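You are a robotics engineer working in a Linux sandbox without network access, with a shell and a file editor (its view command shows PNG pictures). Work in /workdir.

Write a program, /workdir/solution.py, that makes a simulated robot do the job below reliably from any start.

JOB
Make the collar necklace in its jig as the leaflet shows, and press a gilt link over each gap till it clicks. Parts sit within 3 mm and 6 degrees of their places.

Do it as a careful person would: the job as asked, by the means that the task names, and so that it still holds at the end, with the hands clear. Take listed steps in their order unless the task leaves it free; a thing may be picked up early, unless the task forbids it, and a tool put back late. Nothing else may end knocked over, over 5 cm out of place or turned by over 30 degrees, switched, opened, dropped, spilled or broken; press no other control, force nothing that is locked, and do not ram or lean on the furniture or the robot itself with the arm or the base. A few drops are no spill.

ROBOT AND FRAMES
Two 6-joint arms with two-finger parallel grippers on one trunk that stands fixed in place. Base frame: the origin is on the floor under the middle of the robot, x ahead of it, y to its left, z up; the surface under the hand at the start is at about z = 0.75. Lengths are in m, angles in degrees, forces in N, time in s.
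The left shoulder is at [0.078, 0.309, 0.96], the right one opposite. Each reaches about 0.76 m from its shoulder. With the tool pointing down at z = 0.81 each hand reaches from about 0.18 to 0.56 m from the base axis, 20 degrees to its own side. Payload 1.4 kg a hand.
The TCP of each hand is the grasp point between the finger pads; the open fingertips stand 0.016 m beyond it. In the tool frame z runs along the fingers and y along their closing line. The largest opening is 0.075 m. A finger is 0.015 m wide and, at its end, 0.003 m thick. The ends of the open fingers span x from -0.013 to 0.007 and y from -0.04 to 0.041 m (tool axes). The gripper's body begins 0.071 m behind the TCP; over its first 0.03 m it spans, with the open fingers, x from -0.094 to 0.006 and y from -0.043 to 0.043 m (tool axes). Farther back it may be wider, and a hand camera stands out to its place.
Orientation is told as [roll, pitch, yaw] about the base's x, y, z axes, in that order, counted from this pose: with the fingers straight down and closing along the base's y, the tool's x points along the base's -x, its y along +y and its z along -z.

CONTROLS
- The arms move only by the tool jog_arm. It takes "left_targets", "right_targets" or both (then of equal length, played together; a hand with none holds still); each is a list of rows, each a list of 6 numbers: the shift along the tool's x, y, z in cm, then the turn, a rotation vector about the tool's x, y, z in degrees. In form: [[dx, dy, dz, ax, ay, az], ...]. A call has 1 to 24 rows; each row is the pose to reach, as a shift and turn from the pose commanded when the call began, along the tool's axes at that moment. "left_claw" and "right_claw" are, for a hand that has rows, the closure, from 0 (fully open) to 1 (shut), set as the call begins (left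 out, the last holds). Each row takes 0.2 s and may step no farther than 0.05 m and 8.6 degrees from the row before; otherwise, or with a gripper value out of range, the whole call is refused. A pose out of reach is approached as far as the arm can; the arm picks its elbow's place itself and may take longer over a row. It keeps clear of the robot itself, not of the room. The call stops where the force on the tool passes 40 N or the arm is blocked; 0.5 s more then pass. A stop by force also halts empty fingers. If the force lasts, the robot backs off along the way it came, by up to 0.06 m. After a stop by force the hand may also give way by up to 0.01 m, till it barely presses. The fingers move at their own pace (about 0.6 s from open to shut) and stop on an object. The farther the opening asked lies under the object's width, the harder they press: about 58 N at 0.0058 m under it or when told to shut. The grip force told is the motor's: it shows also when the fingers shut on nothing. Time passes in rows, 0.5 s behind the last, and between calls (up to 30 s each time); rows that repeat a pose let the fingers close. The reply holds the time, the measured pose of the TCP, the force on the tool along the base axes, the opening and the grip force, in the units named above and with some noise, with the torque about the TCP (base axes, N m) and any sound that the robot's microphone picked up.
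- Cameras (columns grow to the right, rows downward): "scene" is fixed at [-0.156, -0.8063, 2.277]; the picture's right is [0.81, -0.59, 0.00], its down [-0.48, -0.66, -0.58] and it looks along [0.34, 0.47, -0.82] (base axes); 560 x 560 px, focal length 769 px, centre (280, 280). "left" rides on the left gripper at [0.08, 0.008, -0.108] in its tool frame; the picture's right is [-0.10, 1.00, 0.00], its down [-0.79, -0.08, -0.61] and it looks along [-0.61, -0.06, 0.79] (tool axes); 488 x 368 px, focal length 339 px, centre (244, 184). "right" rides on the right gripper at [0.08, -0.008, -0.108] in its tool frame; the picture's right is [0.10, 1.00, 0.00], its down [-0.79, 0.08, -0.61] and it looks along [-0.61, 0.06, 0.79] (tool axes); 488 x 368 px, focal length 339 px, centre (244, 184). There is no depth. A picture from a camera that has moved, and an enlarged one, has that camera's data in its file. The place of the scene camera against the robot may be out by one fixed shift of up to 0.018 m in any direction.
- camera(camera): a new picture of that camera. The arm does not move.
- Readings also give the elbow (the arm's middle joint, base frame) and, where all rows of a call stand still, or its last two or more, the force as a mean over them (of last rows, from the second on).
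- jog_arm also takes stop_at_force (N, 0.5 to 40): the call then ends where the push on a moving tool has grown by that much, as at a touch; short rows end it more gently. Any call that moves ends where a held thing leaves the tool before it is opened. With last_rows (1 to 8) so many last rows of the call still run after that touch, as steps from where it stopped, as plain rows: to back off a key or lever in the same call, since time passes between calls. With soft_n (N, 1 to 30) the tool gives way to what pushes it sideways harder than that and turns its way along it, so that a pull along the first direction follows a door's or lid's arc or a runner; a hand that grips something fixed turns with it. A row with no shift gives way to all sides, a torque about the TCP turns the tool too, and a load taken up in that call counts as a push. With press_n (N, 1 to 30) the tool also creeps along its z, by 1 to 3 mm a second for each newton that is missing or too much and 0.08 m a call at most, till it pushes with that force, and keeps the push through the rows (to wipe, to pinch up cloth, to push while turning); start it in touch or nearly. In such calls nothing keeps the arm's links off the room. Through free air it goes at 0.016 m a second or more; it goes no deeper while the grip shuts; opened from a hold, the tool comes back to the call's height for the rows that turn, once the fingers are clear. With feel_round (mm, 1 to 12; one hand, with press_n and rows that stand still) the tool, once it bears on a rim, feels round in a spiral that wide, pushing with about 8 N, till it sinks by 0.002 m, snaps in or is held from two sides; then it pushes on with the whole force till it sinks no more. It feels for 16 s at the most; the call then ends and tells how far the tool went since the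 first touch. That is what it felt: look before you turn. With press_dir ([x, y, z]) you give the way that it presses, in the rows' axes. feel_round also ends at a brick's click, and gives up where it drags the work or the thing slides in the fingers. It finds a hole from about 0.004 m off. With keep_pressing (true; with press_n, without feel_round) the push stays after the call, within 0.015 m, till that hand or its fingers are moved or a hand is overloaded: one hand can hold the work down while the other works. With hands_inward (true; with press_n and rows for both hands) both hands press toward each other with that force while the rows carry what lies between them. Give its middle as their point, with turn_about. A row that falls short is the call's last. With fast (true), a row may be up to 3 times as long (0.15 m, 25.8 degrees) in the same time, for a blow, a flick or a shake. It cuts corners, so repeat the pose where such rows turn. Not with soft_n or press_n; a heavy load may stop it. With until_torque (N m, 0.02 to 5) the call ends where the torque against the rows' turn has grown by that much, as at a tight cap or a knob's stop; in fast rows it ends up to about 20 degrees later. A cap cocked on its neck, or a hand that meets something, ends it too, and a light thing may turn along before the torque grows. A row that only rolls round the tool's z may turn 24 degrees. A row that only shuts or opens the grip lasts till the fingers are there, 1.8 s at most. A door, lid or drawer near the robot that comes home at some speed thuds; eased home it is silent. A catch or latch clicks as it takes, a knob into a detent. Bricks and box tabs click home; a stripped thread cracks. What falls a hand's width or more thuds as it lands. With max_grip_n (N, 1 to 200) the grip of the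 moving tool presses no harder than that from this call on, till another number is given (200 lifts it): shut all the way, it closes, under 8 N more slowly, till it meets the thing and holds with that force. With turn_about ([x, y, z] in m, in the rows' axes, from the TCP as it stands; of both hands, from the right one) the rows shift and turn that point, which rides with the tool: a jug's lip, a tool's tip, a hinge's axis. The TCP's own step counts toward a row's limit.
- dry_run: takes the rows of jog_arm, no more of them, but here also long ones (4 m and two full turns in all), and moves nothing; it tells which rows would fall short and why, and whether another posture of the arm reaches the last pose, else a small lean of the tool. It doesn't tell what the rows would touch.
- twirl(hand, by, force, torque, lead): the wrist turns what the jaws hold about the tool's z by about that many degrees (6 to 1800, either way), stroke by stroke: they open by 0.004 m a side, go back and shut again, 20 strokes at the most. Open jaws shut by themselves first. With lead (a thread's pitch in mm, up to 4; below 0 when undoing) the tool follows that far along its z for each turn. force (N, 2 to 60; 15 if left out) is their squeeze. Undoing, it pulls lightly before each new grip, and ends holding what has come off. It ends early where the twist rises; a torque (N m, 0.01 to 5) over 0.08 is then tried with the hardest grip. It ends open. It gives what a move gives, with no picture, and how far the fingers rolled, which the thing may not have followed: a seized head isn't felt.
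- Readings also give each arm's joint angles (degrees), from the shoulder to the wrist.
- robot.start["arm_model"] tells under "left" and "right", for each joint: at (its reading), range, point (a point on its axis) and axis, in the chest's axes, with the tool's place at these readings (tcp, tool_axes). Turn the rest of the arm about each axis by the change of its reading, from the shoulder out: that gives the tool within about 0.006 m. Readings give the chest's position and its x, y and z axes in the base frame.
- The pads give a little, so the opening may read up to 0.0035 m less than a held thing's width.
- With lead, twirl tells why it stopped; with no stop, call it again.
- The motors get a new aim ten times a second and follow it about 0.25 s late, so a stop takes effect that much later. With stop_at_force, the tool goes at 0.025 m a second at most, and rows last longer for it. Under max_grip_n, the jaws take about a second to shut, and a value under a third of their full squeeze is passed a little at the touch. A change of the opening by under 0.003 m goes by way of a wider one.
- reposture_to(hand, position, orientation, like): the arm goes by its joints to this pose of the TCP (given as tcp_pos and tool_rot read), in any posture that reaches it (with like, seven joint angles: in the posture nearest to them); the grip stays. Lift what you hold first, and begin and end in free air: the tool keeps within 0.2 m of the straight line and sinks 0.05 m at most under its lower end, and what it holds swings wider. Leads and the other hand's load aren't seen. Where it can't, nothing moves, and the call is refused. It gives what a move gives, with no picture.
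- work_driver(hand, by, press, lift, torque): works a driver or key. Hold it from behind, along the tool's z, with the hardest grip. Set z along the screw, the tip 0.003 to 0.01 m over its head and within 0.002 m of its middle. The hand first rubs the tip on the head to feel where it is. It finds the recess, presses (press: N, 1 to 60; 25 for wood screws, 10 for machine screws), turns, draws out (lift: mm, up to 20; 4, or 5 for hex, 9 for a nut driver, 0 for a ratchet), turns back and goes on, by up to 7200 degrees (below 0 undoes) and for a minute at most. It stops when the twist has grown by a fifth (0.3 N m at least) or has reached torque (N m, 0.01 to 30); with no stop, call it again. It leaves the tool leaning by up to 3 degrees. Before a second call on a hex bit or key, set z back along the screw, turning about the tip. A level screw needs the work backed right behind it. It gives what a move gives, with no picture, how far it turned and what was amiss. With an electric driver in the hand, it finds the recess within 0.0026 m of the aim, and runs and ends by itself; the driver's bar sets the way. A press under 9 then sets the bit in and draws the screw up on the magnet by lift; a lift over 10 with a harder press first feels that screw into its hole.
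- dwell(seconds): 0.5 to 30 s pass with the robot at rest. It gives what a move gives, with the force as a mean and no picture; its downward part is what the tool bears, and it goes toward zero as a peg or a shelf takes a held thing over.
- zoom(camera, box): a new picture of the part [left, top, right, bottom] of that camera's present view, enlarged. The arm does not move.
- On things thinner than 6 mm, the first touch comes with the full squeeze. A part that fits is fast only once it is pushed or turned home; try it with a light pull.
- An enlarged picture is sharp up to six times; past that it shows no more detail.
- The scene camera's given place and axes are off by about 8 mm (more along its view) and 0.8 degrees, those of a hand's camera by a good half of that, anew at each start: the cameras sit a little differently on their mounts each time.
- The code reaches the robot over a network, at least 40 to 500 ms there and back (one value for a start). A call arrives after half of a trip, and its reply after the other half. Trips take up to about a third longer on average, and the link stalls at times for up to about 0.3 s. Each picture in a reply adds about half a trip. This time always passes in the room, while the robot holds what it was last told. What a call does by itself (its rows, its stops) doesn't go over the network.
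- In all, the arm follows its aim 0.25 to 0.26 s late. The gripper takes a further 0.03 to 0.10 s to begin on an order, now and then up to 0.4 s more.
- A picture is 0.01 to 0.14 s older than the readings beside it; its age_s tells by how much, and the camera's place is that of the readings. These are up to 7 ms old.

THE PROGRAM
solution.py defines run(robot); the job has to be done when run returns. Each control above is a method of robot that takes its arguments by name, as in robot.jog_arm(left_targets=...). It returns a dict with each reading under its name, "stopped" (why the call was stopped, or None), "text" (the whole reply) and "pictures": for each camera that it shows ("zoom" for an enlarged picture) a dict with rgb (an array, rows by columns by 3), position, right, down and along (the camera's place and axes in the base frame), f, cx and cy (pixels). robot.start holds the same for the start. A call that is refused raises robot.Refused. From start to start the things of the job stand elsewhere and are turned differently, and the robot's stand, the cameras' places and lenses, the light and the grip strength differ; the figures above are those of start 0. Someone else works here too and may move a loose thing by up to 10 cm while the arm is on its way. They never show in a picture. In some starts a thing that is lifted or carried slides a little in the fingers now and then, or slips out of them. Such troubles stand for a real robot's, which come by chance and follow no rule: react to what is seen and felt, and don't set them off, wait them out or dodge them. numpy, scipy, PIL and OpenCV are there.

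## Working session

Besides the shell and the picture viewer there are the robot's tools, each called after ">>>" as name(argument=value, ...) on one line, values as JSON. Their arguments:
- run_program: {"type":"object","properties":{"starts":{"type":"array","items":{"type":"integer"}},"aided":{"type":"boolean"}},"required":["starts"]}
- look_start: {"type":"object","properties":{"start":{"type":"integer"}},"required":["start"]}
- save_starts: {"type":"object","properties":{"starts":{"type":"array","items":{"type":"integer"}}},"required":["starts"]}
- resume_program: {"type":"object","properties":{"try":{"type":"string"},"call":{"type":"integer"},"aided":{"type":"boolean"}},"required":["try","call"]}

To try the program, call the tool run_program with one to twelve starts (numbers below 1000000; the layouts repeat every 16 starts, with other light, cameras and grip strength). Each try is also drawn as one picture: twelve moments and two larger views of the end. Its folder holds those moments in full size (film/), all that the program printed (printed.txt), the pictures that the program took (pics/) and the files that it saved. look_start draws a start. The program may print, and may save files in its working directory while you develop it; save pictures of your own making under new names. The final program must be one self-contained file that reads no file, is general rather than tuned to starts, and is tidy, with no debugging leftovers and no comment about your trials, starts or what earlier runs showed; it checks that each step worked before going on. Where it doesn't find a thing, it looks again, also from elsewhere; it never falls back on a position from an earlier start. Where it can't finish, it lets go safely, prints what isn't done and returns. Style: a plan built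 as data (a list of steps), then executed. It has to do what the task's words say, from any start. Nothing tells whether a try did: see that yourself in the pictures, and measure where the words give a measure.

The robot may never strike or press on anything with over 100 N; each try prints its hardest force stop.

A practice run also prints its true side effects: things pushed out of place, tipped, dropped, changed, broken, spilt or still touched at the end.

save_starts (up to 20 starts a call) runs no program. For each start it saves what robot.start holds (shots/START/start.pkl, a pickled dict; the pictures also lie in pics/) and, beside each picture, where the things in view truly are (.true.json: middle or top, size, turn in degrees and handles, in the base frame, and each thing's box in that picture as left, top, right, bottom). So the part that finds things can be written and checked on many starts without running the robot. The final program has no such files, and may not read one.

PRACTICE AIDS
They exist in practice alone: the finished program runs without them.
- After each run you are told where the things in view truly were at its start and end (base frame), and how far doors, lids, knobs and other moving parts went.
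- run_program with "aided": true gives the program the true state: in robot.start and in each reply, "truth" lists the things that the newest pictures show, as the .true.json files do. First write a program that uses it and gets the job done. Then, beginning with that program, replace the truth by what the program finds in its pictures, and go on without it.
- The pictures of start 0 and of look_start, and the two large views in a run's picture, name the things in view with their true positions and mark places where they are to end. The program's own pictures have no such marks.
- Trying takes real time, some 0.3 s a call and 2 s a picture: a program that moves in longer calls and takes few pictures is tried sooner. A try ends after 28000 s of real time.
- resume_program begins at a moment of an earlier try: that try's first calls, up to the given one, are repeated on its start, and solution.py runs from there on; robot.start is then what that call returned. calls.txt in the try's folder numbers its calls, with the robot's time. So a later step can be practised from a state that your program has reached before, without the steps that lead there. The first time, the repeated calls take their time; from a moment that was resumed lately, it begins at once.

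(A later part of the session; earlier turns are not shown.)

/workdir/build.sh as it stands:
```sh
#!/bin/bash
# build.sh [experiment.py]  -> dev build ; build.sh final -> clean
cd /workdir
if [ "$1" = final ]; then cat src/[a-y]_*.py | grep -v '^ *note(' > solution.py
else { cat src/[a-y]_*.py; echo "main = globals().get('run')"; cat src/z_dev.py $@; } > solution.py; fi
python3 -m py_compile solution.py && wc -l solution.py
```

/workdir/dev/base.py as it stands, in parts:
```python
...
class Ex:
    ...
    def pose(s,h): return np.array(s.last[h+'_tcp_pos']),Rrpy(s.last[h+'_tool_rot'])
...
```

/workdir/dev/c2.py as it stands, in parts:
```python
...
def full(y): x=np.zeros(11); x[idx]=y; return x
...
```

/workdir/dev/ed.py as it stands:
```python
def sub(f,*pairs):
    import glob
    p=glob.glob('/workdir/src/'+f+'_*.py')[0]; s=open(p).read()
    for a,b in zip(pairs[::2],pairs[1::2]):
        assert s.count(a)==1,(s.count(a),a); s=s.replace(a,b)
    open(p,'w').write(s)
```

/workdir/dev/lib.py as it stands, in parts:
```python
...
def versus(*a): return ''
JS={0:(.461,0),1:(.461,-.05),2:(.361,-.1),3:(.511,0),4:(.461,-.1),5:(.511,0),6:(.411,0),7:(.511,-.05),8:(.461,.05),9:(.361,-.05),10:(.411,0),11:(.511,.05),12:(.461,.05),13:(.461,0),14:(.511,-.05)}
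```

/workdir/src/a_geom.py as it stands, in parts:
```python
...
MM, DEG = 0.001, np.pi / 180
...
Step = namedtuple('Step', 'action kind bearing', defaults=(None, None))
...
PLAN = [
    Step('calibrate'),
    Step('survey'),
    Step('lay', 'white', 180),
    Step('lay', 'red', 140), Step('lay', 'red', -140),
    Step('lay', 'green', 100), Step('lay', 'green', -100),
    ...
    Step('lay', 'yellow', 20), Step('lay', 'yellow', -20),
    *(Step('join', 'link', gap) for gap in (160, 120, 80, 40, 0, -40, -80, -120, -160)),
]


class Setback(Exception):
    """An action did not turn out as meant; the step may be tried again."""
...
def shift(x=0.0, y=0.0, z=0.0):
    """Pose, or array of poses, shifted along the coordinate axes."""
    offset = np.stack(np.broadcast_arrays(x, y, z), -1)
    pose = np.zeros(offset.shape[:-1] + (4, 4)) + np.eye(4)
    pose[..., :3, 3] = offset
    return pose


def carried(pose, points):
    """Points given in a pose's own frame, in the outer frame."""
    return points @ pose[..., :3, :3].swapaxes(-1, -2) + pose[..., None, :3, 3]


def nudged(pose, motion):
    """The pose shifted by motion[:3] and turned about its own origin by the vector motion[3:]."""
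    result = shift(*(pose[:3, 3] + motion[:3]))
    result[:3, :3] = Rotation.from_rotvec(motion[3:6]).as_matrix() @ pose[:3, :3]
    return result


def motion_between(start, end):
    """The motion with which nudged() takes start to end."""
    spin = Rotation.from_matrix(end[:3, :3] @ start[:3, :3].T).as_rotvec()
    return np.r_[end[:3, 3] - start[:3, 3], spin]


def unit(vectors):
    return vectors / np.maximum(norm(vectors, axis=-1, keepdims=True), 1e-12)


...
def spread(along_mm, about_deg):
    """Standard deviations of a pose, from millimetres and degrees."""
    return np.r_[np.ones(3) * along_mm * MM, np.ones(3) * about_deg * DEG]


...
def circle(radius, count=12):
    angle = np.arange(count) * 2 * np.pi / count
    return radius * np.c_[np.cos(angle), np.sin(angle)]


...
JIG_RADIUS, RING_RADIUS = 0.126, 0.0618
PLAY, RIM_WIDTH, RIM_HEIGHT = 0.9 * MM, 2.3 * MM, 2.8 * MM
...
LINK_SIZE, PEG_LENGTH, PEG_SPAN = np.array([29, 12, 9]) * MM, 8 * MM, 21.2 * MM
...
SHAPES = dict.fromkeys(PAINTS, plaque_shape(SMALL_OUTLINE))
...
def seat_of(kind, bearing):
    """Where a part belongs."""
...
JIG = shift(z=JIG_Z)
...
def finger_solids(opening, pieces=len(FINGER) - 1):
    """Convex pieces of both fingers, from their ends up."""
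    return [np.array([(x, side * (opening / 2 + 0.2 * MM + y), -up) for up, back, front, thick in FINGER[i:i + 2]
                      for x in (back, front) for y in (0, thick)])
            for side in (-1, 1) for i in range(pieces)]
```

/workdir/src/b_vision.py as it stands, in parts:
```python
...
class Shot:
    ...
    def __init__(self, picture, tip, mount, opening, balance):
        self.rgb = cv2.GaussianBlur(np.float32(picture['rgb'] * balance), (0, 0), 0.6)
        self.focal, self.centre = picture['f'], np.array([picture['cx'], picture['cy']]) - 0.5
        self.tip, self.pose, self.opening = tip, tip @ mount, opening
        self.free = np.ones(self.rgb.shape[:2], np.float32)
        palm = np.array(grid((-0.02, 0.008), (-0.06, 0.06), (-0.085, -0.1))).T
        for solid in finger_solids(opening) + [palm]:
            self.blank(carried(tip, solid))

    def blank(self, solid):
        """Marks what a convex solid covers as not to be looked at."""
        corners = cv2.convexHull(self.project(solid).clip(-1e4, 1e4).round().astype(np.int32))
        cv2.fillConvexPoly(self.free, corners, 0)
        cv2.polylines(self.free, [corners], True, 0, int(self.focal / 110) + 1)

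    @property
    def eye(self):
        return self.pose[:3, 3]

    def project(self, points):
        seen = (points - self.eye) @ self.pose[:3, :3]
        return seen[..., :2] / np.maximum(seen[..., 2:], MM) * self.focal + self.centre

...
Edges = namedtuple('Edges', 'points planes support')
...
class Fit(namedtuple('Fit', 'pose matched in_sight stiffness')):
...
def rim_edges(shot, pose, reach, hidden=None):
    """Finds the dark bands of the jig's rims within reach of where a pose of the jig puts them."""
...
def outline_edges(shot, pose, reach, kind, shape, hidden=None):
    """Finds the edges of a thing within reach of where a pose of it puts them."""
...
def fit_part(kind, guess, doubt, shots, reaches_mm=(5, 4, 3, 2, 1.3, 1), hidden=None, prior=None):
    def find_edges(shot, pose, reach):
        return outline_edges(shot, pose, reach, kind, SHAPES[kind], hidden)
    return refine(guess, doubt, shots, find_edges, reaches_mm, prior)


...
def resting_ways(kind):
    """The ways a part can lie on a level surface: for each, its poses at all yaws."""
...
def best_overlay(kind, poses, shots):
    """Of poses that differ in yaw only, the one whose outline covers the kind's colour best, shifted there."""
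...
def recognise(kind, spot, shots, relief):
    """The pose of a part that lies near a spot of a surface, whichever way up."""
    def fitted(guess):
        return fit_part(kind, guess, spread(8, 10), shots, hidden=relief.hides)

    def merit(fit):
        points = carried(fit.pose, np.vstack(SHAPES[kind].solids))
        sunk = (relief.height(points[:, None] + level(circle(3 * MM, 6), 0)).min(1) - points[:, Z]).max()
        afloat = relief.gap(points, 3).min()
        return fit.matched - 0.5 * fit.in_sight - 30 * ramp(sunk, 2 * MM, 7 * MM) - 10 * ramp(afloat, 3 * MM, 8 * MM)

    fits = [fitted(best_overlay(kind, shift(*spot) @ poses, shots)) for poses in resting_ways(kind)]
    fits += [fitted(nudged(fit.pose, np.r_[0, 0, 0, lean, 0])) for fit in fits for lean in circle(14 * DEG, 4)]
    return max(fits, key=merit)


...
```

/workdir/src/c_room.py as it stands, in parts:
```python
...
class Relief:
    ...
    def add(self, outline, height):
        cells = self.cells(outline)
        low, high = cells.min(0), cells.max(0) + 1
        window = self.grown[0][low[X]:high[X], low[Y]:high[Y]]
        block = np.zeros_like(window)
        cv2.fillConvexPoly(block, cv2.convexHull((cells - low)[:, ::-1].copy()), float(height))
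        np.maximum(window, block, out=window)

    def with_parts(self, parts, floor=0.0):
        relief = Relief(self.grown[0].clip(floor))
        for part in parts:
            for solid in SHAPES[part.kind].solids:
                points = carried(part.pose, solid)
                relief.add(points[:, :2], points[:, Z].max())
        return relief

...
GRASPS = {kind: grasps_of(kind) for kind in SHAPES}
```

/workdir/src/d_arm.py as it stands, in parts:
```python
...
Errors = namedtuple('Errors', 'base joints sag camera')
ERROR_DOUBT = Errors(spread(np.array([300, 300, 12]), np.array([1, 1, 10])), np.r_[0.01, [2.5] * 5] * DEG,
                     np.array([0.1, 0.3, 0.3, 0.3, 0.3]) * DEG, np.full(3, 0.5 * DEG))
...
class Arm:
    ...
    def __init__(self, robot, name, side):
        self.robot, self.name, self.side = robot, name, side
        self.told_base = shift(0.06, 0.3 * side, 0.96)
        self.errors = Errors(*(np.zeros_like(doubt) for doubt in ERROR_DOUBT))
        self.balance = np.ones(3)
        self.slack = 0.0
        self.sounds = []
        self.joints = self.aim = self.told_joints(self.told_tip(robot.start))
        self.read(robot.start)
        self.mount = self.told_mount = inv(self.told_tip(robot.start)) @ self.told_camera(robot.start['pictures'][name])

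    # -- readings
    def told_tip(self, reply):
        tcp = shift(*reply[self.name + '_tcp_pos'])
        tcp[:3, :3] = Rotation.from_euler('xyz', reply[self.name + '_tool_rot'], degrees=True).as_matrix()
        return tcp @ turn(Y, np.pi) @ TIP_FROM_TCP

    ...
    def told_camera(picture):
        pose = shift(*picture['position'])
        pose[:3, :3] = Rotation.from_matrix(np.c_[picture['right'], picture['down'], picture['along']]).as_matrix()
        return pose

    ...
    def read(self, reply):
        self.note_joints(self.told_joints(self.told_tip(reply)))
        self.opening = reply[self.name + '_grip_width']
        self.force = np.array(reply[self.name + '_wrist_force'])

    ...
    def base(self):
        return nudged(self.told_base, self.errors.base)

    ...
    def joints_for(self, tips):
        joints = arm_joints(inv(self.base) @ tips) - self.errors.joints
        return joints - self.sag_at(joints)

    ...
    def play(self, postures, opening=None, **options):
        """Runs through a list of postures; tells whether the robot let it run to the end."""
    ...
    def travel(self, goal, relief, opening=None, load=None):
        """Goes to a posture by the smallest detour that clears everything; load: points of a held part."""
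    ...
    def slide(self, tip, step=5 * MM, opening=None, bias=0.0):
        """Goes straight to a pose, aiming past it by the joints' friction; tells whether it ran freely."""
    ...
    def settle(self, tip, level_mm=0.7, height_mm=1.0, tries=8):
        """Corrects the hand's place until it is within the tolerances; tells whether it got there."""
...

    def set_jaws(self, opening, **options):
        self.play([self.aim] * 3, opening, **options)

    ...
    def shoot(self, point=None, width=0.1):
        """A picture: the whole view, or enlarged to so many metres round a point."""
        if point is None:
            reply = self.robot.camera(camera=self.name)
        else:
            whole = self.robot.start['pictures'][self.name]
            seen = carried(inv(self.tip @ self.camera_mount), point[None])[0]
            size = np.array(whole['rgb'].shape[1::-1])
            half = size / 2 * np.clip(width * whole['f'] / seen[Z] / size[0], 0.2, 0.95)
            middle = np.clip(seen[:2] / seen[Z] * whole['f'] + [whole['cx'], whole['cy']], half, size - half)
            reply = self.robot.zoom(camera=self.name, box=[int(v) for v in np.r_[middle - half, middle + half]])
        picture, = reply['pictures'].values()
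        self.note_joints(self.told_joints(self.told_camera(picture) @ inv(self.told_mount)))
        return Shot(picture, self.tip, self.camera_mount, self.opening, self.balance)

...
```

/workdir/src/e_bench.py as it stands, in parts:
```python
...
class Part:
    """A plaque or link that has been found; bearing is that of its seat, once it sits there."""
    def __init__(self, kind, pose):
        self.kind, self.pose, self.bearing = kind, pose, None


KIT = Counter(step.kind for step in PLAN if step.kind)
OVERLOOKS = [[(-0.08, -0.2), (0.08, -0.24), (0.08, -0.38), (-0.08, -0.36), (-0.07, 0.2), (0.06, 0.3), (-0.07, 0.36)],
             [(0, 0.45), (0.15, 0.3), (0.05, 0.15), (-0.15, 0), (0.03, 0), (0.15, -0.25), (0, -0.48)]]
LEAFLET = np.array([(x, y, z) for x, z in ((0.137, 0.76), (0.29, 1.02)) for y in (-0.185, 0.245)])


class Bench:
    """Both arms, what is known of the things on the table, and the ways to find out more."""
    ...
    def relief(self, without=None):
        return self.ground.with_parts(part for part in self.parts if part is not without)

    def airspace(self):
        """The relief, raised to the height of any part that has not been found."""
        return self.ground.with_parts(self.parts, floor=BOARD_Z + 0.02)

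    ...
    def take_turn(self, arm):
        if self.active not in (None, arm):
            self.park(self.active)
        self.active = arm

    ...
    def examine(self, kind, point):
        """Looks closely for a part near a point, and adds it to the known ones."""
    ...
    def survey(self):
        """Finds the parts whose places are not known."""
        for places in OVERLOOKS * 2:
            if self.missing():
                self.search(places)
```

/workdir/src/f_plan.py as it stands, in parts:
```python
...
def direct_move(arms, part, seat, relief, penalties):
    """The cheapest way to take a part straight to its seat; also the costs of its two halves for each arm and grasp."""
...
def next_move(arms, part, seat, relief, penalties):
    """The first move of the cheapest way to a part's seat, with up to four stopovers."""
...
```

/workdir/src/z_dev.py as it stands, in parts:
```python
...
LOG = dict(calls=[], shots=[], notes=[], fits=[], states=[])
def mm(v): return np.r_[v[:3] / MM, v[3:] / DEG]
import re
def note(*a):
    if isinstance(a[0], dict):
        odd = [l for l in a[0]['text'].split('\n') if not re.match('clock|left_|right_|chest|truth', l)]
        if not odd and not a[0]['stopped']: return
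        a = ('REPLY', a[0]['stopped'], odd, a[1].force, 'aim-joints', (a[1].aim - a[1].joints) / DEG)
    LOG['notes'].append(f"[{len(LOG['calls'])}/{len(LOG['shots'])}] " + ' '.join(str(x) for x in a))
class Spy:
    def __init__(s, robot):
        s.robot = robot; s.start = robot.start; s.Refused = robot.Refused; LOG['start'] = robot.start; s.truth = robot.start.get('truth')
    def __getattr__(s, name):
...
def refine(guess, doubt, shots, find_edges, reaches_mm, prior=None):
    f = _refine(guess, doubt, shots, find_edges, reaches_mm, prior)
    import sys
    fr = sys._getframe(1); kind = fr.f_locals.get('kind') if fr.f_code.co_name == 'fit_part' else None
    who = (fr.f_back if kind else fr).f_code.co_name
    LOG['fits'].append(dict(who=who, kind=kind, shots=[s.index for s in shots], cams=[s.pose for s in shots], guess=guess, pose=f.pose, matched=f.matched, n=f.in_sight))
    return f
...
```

```bash
cd /workdir/dev && python3 - <<'E'
from ed import sub
sub('b','''    def fitted(guess):
        return fit_part(kind, guess, spread(8, 10), shots, hidden=relief.hides)
''','''    def fitted(guess, tilt):
        return fit_part(kind, guess, spread(8, (tilt, tilt, 10)), shots, hidden=relief.hides)
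''','''    fits = [fitted(best_overlay(kind, shift(*spot) @ poses, shots)) for poses in resting_ways(kind)]
    fits += [fitted(nudged(fit.pose, np.r_[0, 0, 0, lean, 0])) for fit in fits for lean in circle(14 * DEG, 4)]
    return max(fits, key=merit)
''','''    flat = [fitted(best_overlay(kind, shift(*spot) @ poses, shots), 0.05) for poses in resting_ways(kind)]
    leaning = [fitted(nudged(fit.pose, np.r_[0, 0, 0, lean, 0]), 10) for fit in flat for lean in circle(12 * DEG, 4)]
    flat, leaning = max(flat, key=merit), max(leaning, key=merit)
    plainly = abs(leaning.pose[Z, :3]).max() < np.cos(5 * DEG) and merit(leaning) > merit(flat) + 0.05 * flat.in_sight
    return leaning if plainly else flat
''')
sub('a','''    return np.r_[np.ones(3) * along_mm * MM, np.ones(3) * about_deg * DEG]''','''    return np.r_[np.full(3, MM) * along_mm, np.full(3, DEG) * about_deg]''',
'''    *(Step('join', 'link', gap) for gap in (160, 120, 80, 40, 0, -40, -80, -120, -160)),
''','''    *(Step('join', 'link', gap) for gap in (160, 120, 80, 40, 0, -40, -80, -120, -160)),
    Step('withdraw'),
''')
sub('d','''spread(np.array([300, 300, 12]), np.array([1, 1, 10]))''','''spread((300, 300, 12), (1, 1, 10))''',
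'''        self.mount = self.told_mount = inv(self.told_tip(robot.start)) @ self.told_camera(robot.start['pictures'][name])
''','''        self.whole_view = robot.start['pictures'][name]
        self.mount = self.told_mount = inv(self.told_tip(robot.start)) @ self.told_camera(self.whole_view)
''',"whole = self.robot.start['pictures'][self.name]","whole = self.whole_view",
'''    def set_jaws(''','''    def press(self, force, rows, **options):
        """Pushes straight down with a force; tells whether something clicked."""
        self.sounds.clear()
        self.play([self.aim] * rows, press_n=force, press_dir=(-self.tip[Z, :3]).tolist(), **options)
        return 'click' in self.sounds

    def set_jaws(''')
sub('e','''        self.kind, self.pose, self.bearing = kind, pose, None
''','''        self.kind, self.pose, self.bearing = kind, pose, None

    @property
    def place(self):
        return self.pose[:3, 3]

    @property
    def solids(self):
        return [carried(self.pose, solid) for solid in SHAPES[self.kind].solids]
''','''            for solid in SHAPES[part.kind].solids:
                shot.blank(carried(part.pose, solid))
''','''            shot.blank(*part.solids)
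''')
sub('b','''    def blank(self, solid):
        """Marks what a convex solid covers as not to be looked at."""
        corners = cv2.convexHull(self.project(solid).clip(-1e4, 1e4).round().astype(np.int32))
        cv2.fillConvexPoly(self.free, corners, 0)
        cv2.polylines(self.free, [corners], True, 0, int(self.focal / 110) + 1)
''','''    def blank(self, *solids):
        """Marks what convex solids cover as not to be looked at."""
        for solid in solids:
            corners = cv2.convexHull(self.project(solid).clip(-1e4, 1e4).round().astype(np.int32))
            cv2.fillConvexPoly(self.free, corners, 0)
            cv2.polylines(self.free, [corners], True, 0, int(self.focal / 110) + 1)
''','''        for solid in finger_solids(opening) + [palm]:
            self.blank(carried(tip, solid))
''','''        self.blank(*(carried(tip, solid) for solid in finger_solids(opening) + [palm]))
''')
sub('c','''            for solid in SHAPES[part.kind].solids:
                points = carried(part.pose, solid)
                relief.add(points[:, :2], points[:, Z].max())
''','''            for solid in part.solids:
                relief.add(solid[:, :2], solid[:, Z].max())
''')
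open('/workdir/src/g_job.py','w').write('''# ------------------------------------------------------------------------------------ doing the work

GRIP_FORCE = 25


class Job(Bench):
    """The actions of the plan."""

    def __init__(self, robot):
        super().__init__(robot)
        self.held = None  # the part in the active hand, with its pose in the tip's frame
        self.penalties = {kind: np.zeros((2, len(grasps.tip))) for kind, grasps in GRASPS.items()}

    def seated(self, bearing):
        return next(part for part in self.parts if part.bearing is not None and (part.bearing - bearing) % 360 == 0)

    def choose(self, kind, bearing):
        """The next move toward a seat; a part that lies loose on the jig is dealt with first."""
        loose = [part for part in reversed(self.parts) if part.kind == kind and part.bearing is None]
        loose = [part for part in loose if norm(part.place[:2]) < JIG_RADIUS] or loose
        tasks = [(self.arms, part, seat_of(kind, bearing), self.relief(part), self.penalties[kind]) for part in loose]
        for task in sorted(tasks, key=lambda task: direct_move(*task)[0].cost):
            move = next_move(*task)
            if np.isfinite(move.cost):
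                note('MOVE', kind, bearing, describe(move))
                return move
        raise Setback('no such part was found within reach')

    def pick(self, move):
        """Looks at the part once more from just above it, takes it and checks how it sits in the fingers."""
        arm, part = move.arm, move.part
        grasp, width, _ = (column[move.grasp] for column in GRASPS[part.kind])
        closing = (part.pose @ grasp)[:3, Y]
        up = unit(np.eye(3)[Z] - closing * closing[Z])
        self.take_turn(arm)
        arm.travel(arm.joints_for(shift(*up * HOVER) @ part.pose @ grasp), self.airspace(), width + move.spare)
        shot = arm.shoot(part.place, 0.12)
        self.parts.remove(part)
        fit = fit_part(part.kind, part.pose, spread((3, 3, 1), (0.3, 0.3, 3)), [shot], hidden=self.relief().hides)
        note('hover', mm(motion_between(part.pose, fit.pose)), versus(part.kind, fit))
        if fit.share < 0.55:
            raise Setback('the part is no longer where it was')
        tip = fit.pose @ grasp
        arm.settle(shift(*up * 0.012) @ tip, 1.5, 2)
        ok = arm.settle(tip, 1.0, 0.7)
        note('at grasp', ok, mm(motion_between(tip, arm.tip)))
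        expected = inv(arm.tip) @ fit.pose
        expected[Y, 3] = inv(grasp)[Y, 3]
        arm.set_jaws(0.0, max_grip_n=GRIP_FORCE)
        note('gripped', arm.opening / MM, width / MM, mm(motion_between(tip, arm.tip)))
        if abs(arm.opening - width) > 4.5 * MM:
            self.let_go(max(width, arm.opening))
            raise Setback('the fingers did not close on the part as meant')
        self.held = Part(part.kind, expected)
        arm.slide(shift(*up * HOVER) @ tip, 8 * MM)
        self.check_hold(arm.shoot((arm.tip @ expected)[:3, 3], 0.1))

    def check_hold(self, shot):
        """Measures how the held part sits in the fingers, then blanks it in the shot."""
        fit = fit_part(self.held.kind, shot.tip @ self.held.pose, spread(1.5, 6), [shot])
        note('hold', mm(motion_between(self.held.pose, inv(shot.tip) @ fit.pose)), versus(self.held.kind, fit), shot.opening / MM)
        self.held.pose = inv(shot.tip) @ fit.pose
        shot.blank(*Part(self.held.kind, fit.pose).solids)

    def carry_over(self, goal):
        arm = self.active
        tip = shift(z=HOVER) @ goal @ inv(self.held.pose)
        arm.travel(arm.joints_for(tip), self.airspace(), load=np.vstack(self.held.solids))

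    def let_go(self, width=None):
        arm, self.held = self.active, None
        arm.set_jaws((width or arm.opening) + RELEASE_SPARE)
        arm.slide(shift(z=HOVER) @ arm.tip, 6 * MM)

    def put_aside(self, goal):
        """Puts the held part down on a free place and sees how it has come to lie."""
        arm, kind = self.active, self.held.kind
        self.carry_over(goal)
        self.check_hold(arm.shoot((arm.tip @ self.held.pose)[:3, 3], 0.1))
        tip = goal @ inv(self.held.pose)
        arm.settle(shift(z=8 * MM) @ tip, 0.7, 1.5)
        arm.settle(tip, 1.5, 1.0, tries=2)
        note('aside', mm(motion_between(tip, arm.tip)))
        self.let_go()
        self.examine(kind, goal[:3, 3])

    def fetch(self, kind, bearing):
        """Brings a part over its seat, taking it anew on the way if the hand cannot seat it otherwise."""
        for _ in range(8):
            self.survey()
            move = self.choose(kind, bearing)
            self.pick(move)
            if move.final:
                self.carry_over(move.goal)
                return move.goal
            self.put_aside(move.goal)
        raise Setback('the part could not be turned the right way')

    def jig_in(self, shot):
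        """The shift and turn by which a shot shows the jig, with its plaques, away from where it is thought to be."""
        hides = self.relief().hides

        def find_edges(shot, pose, reach):
            found = [rim_edges(shot, pose, reach, hides)]
            for part in self.parts:
                if part.bearing is not None and part.kind != 'link':
                    local = inv(JIG) @ part.pose
                    edges = outline_edges(shot, pose @ local, reach, part.kind, SHAPES[part.kind], hides)
                    found.append(edges._replace(points=carried(local, edges.points)))
            return Edges(*(np.concatenate(column) for column in zip(*found)))

        fit = refine(JIG, spread((2, 2, 1), (0.2, 0.2, 0.5)), [shot], find_edges, (5, 3, 2, 1.2, 1))
        note('jig', mm(motion_between(JIG, fit.pose)), round(fit.matched), fit.in_sight)
        return fit.pose @ inv(JIG)

    def lay(self, kind, bearing):
        seat = self.fetch(kind, bearing)
        arm = self.active
        arm.slide(shift(z=0.015) @ seat @ inv(self.held.pose))
        shot = arm.shoot(seat[:3, 3], 0.2)
        self.check_hold(shot)
        tip = self.jig_in(shot) @ seat @ inv(self.held.pose)
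        ok = arm.settle(shift(z=RIM_HEIGHT + 1.5 * MM) @ tip, 0.6, 1.0)
        note('over', ok, mm(motion_between(tip, arm.tip)), arm.force)
        arm.slide(shift(z=-1.5 * MM) @ tip, 1.5 * MM)
        note('down', mm(motion_between(tip, arm.tip)), arm.force)
        if arm.tip[Z, 3] > tip[Z, 3] + 1.2 * MM:
            arm.press(5, 4, feel_round=3)
            note('felt', mm(motion_between(tip, arm.tip)), arm.force)
        self.let_go()
        shot = arm.shoot(seat[:3, 3], 0.2)
        shot.pose = inv(self.jig_in(shot)) @ shot.pose
        fit = fit_part(kind, seat, spread(2, 4), [shot], hidden=self.relief().hides)
        note('LAID', mm(motion_between(seat, fit.pose)), versus(kind, fit))
        self.parts.append(Part(kind, fit.pose))
        self.parts[-1].bearing = bearing

    def join(self, kind, bearing):
        seat = self.fetch(kind, bearing)
        arm = self.active
        arm.slide(shift(z=0.015) @ seat @ inv(self.held.pose))
        shot = arm.shoot(seat[:3, 3], 0.14)
        self.check_hold(shot)
        tip = self.jig_in(shot) @ seat @ inv(self.held.pose)
        ok = arm.settle(shift(z=PEG_LENGTH + 1.5 * MM) @ tip, 0.6, 1.0)
        note('over', ok, mm(motion_between(tip, arm.tip)), arm.force, arm.shoot(seat[:3, 3], 0.07).index)
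        for z in (5, 0, -3, -6, -9, -12, -16, -20):
            arm.sounds.clear()
            arm.slide(shift(z=z * MM) @ tip, 1.5 * MM) if z > 0 else arm.play([arm.joints_for(shift(z=z * MM) @ tip)] * 2)
            note('down', z, mm(motion_between(tip, arm.tip)), arm.force, arm.sounds)
            if arm.sounds:
                break
        note(arm.shoot(seat[:3, 3], 0.07).index)
        arm.slide(arm.tip)
        self.let_go()
        shot = arm.shoot(seat[:3, 3], 0.14)
        shot.pose = inv(self.jig_in(shot)) @ shot.pose
        fit = fit_part(kind, seat, spread(2, 4), [shot], hidden=self.relief().hides)
        note('JOINED', mm(motion_between(seat, fit.pose)), versus(kind, fit))
        self.parts.append(Part(kind, fit.pose))
        self.parts[-1].bearing = bearing

    def withdraw(self):
        self.take_turn(None)


def run(robot):
    job = Job(robot)
    for step in PLAN:
        note(job, step)
        for _ in range(3):
            try:
                getattr(job, step.action)(*(value for value in step[1:] if value is not None))
                break
            except (Setback, robot.Refused) as setback:
                note('SETBACK', step, setback)
''')
s=open('/workdir/src/z_dev.py').read()
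s=s.replace('''def note(*a):
''','''JS={0:(.461,0),1:(.461,-.05),2:(.361,-.1),3:(.511,0),4:(.461,-.1),5:(.511,0),6:(.411,0),7:(.511,-.05),8:(.461,.05),9:(.361,-.05),10:(.411,0),11:(.511,.05),12:(.461,.05),13:(.461,0),14:(.511,-.05)}
G = {}
def jigpos():
    b = G['job']; J = np.r_[-(b.left.errors.base[:2] + b.right.errors.base[:2]) / 2, 0]
    return ((J - [.011, 0, 0]) / .05).round() * .05 + [.011, 0, 0]
def versus(kind, fit):
    T = fit.pose; P = (T @ shift(z=-.004 * (kind == 'link')))[:3, 3]
    s = f"share {fit.share:.2f}/{fit.in_sight} at {(T[:3, 3] / MM).round(1)} tilt {np.arccos(T[2, 2].clip(-1, 1)) / DEG:.0f}"
    tr = [t for t in G['spy'].truth or [] if ('link' if kind == 'link' else 'plaque') in t['name']]
    if tr:
        t = min(tr, key=lambda t: norm(t['centre'] - jigpos() - P)); m = 180 if kind == 'link' else 360
        s += f" err {((P + jigpos() - t['centre']) / MM).round(1)} yaw {(np.arctan2(T[1, 0], T[0, 0]) / DEG - t['yaw'] + 20 * T[2, 2] * (kind == 'link') + m / 2) % m - m / 2:.1f} truetilt {t['tilt']}"
    return s
def describe(m):
    g = GRASPS[m.part.kind]; a, b = m.part.pose @ g.tip[m.grasp], m.goal @ g.tip[m.grasp]
    return f"from {(m.part.place / MM).round()} up {m.part.pose[2, 2]:.2f} cost {m.cost:.1f} {m.arm.name} g{m.grasp} w{g.width[m.grasp] / MM:.0f}+{m.spare / MM:.0f} p{np.arcsin(a[2, 0]) / DEG:.0f}>{np.arcsin(b[2, 0]) / DEG:.0f} " + ('final' if m.final else f"via {(m.goal[:3, 3] / MM).round()} up {m.goal[2, 2]:.2f}")
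def snapshot(job):
    return dict(arms=[{k: (tuple(v) if k == 'errors' else v) for k, v in vars(a).items() if k != 'robot'} for a in job.arms],
                parts=[dict(vars(p)) for p in job.parts], active=job.active and job.active.name,
                rest={k: v for k, v in vars(job).items() if k not in ('arms', 'left', 'right', 'parts', 'active', 'ground', 'held', 'robot')})
def note(*a):
    if isinstance(a[0], Job):
        G['job'] = a[0]; LOG['states'].append((len(LOG['calls']), tuple(a[1]), pickle.dumps(snapshot(a[0]))))
        a = ('STEP', *a[1], 'cpu', round(time.process_time()))
''').replace("s.truth = robot.start.get('truth')","s.truth = robot.start.get('truth'); G['spy'] = s")
open('/workdir/src/z_dev.py','w').write(s)
open('x2.py','w').write('''PLAN = PLAN[:5] + [Step('join', 'link', 160), Step('join', 'link', -160), PLAN[-1]]
''')
E
cd .. && ./build.sh dev/x2.py
```

```text
1473 solution.py
```

>>> run_program(starts=[0,6], aided=true)

```text
start 0: the program ran to its end; ended at 681 s after 387 calls; force stops 0; side effects: none; picture: runs/013_start0/film.png
truly, at the start (base frame, m): centre plaque middle [0.335, -0.347, 0.763], turned -108.0 degrees; painted plaque middle [0.397, 0.357, 0.763], turned -82.0 degrees; painted plaque middle [0.566, 0.23, 0.763], turned -95.0 degrees; painted plaque middle [0.296, 0.336, 0.763], turned -46.0 degrees; painted plaque middle [0.471, 0.211, 0.763], turned -101.0 degrees; painted plaque middle [0.411, 0.19, 0.763], turned 90.0 degrees; painted plaque middle [0.498, 0.335, 0.763], turned 36.0 degrees; painted plaque middle [0.327, 0.197, 0.763], turned -94.0 degrees; painted plaque middle [0.59, 0.367, 0.763], turned 97.0 degrees; gilt link middle [0.571, -0.235, 0.767], turned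 -19.0 degrees; gilt link middle [0.627, -0.252, 0.758], turned -97.0 degrees; gilt link middle [0.626, -0.283, 0.758], turned -156.0 degrees; gilt link middle [0.461, -0.227, 0.766], turned -61.0 degrees; gilt link middle [0.305, -0.165, 0.766], turned -122.0 degrees; gilt link middle [0.48, -0.299, 0.768], turned -173.0 degrees; gilt link middle [0.335, -0.233, 0.766], turned 169.0 degrees
truly, at the end (base frame, m): centre plaque middle [0.374, -0.023, 0.778], turned 122.0 degrees; painted plaque middle [0.401, 0.049, 0.775], turned 51.0 degrees; painted plaque middle [0.566, 0.229, 0.763], turned -95.0 degrees; painted plaque middle [0.296, 0.336, 0.763], turned -46.0 degrees; painted plaque middle [0.471, 0.211, 0.763], turned -101.0 degrees; painted plaque middle [0.399, 0.241, 0.763], turned 87.0 degrees; painted plaque middle [0.498, 0.335, 0.763], turned 36.0 degrees; painted plaque middle [0.327, 0.197, 0.763], turned -94.0 degrees; painted plaque middle [0.427, -0.036, 0.782], turned 96.0 degrees; gilt link middle [0.571, -0.235, 0.767], turned -19.0 degrees; gilt link middle [0.627, -0.252, 0.758], turned -97.0 degrees; gilt link middle [0.626, -0.283, 0.758], turned -156.0 degrees; gilt link middle [0.461, -0.227, 0.766], turned -61.0 degrees; gilt link middle [0.305, -0.165, 0.766], turned -122.0 degrees; gilt link middle [0.48, -0.299, 0.768], turned -173.0 degrees; gilt link middle [0.4, -0.039, 0.784], turned 125.0 degrees

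start 6: the program ran to its end; ended at 647 s after 332 calls; force stops 0; side effects: none; picture: runs/013_start6/film.png
truly, at the start (base frame, m): centre plaque middle [0.258, -0.284, 0.763], turned 147.0 degrees; painted plaque middle [0.351, 0.352, 0.763], turned 75.0 degrees; painted plaque middle [0.534, 0.284, 0.763], turned -96.0 degrees; painted plaque middle [0.448, 0.383, 0.76], turned 161.0 degrees; painted plaque middle [0.429, 0.19, 0.763], turned 90.0 degrees; painted plaque middle [0.446, 0.305, 0.763], turned -66.0 degrees; painted plaque middle [0.367, 0.274, 0.763], turned -30.0 degrees; painted plaque middle [0.264, 0.377, 0.761], turned 173.0 degrees; painted plaque middle [0.531, 0.362, 0.763], turned 96.0 degrees; gilt link middle [0.501, -0.18, 0.768], turned -70.0 degrees; gilt link middle [0.581, -0.299, 0.758], turned -31.0 degrees; gilt link middle [0.307, -0.209, 0.766], turned 143.0 degrees; gilt link middle [0.427, -0.34, 0.766], turned -107.0 degrees; gilt link middle [0.388, -0.357, 0.766], turned 91.0 degrees; gilt link middle [0.333, -0.35, 0.766], turned -114.0 degrees; gilt link middle [0.247, 0.019, 0.766], turned 153.0 degrees
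truly, at the end (base frame, m): centre plaque middle [0.32, 0.0, 0.775], turned 90.0 degrees; painted plaque middle [0.351, -0.051, 0.775], turned 130.0 degrees; painted plaque middle [0.534, 0.284, 0.763], turned -96.0 degrees; painted plaque middle [0.448, 0.384, 0.76], turned 161.0 degrees; painted plaque middle [0.429, 0.19, 0.763], turned 90.0 degrees; painted plaque middle [0.446, 0.305, 0.763], turned -65.0 degrees; painted plaque middle [0.367, 0.274, 0.763], turned -30.0 degrees; painted plaque middle [0.264, 0.377, 0.761], turned 173.0 degrees; painted plaque middle [0.35, 0.051, 0.775], turned 50.0 degrees; gilt link middle [0.307, -0.209, 0.766], turned 143.0 degrees; gilt link middle [0.333, -0.35, 0.766], turned -114.0 degrees; gilt link middle [0.34, -0.026, 0.783], turned -51.0 degrees; painted t-shirt middle [0.353, 0.539, 0.782], its own corners (two of the hem, then the upper outer ends) [[0.274, 0.535, 0.751], [0.346, 0.543, 0.751], [0.402, 0.441, 0.751], [0.298, 0.616, 0.751]], the middle of its top edge [0.437, 0.517, 0.755], 20% lying open; polishing cloth middle [0.371, -0.655, 0.768], its own corners [[0.303, -0.58, 0.755], [0.285, -0.663, 0.756], [0.453, -0.676, 0.751], [0.412, -0.557, 0.751]], 24% lying open; pencil middle [0.48, 0.62, 0.754], turned -86.0 degrees
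```

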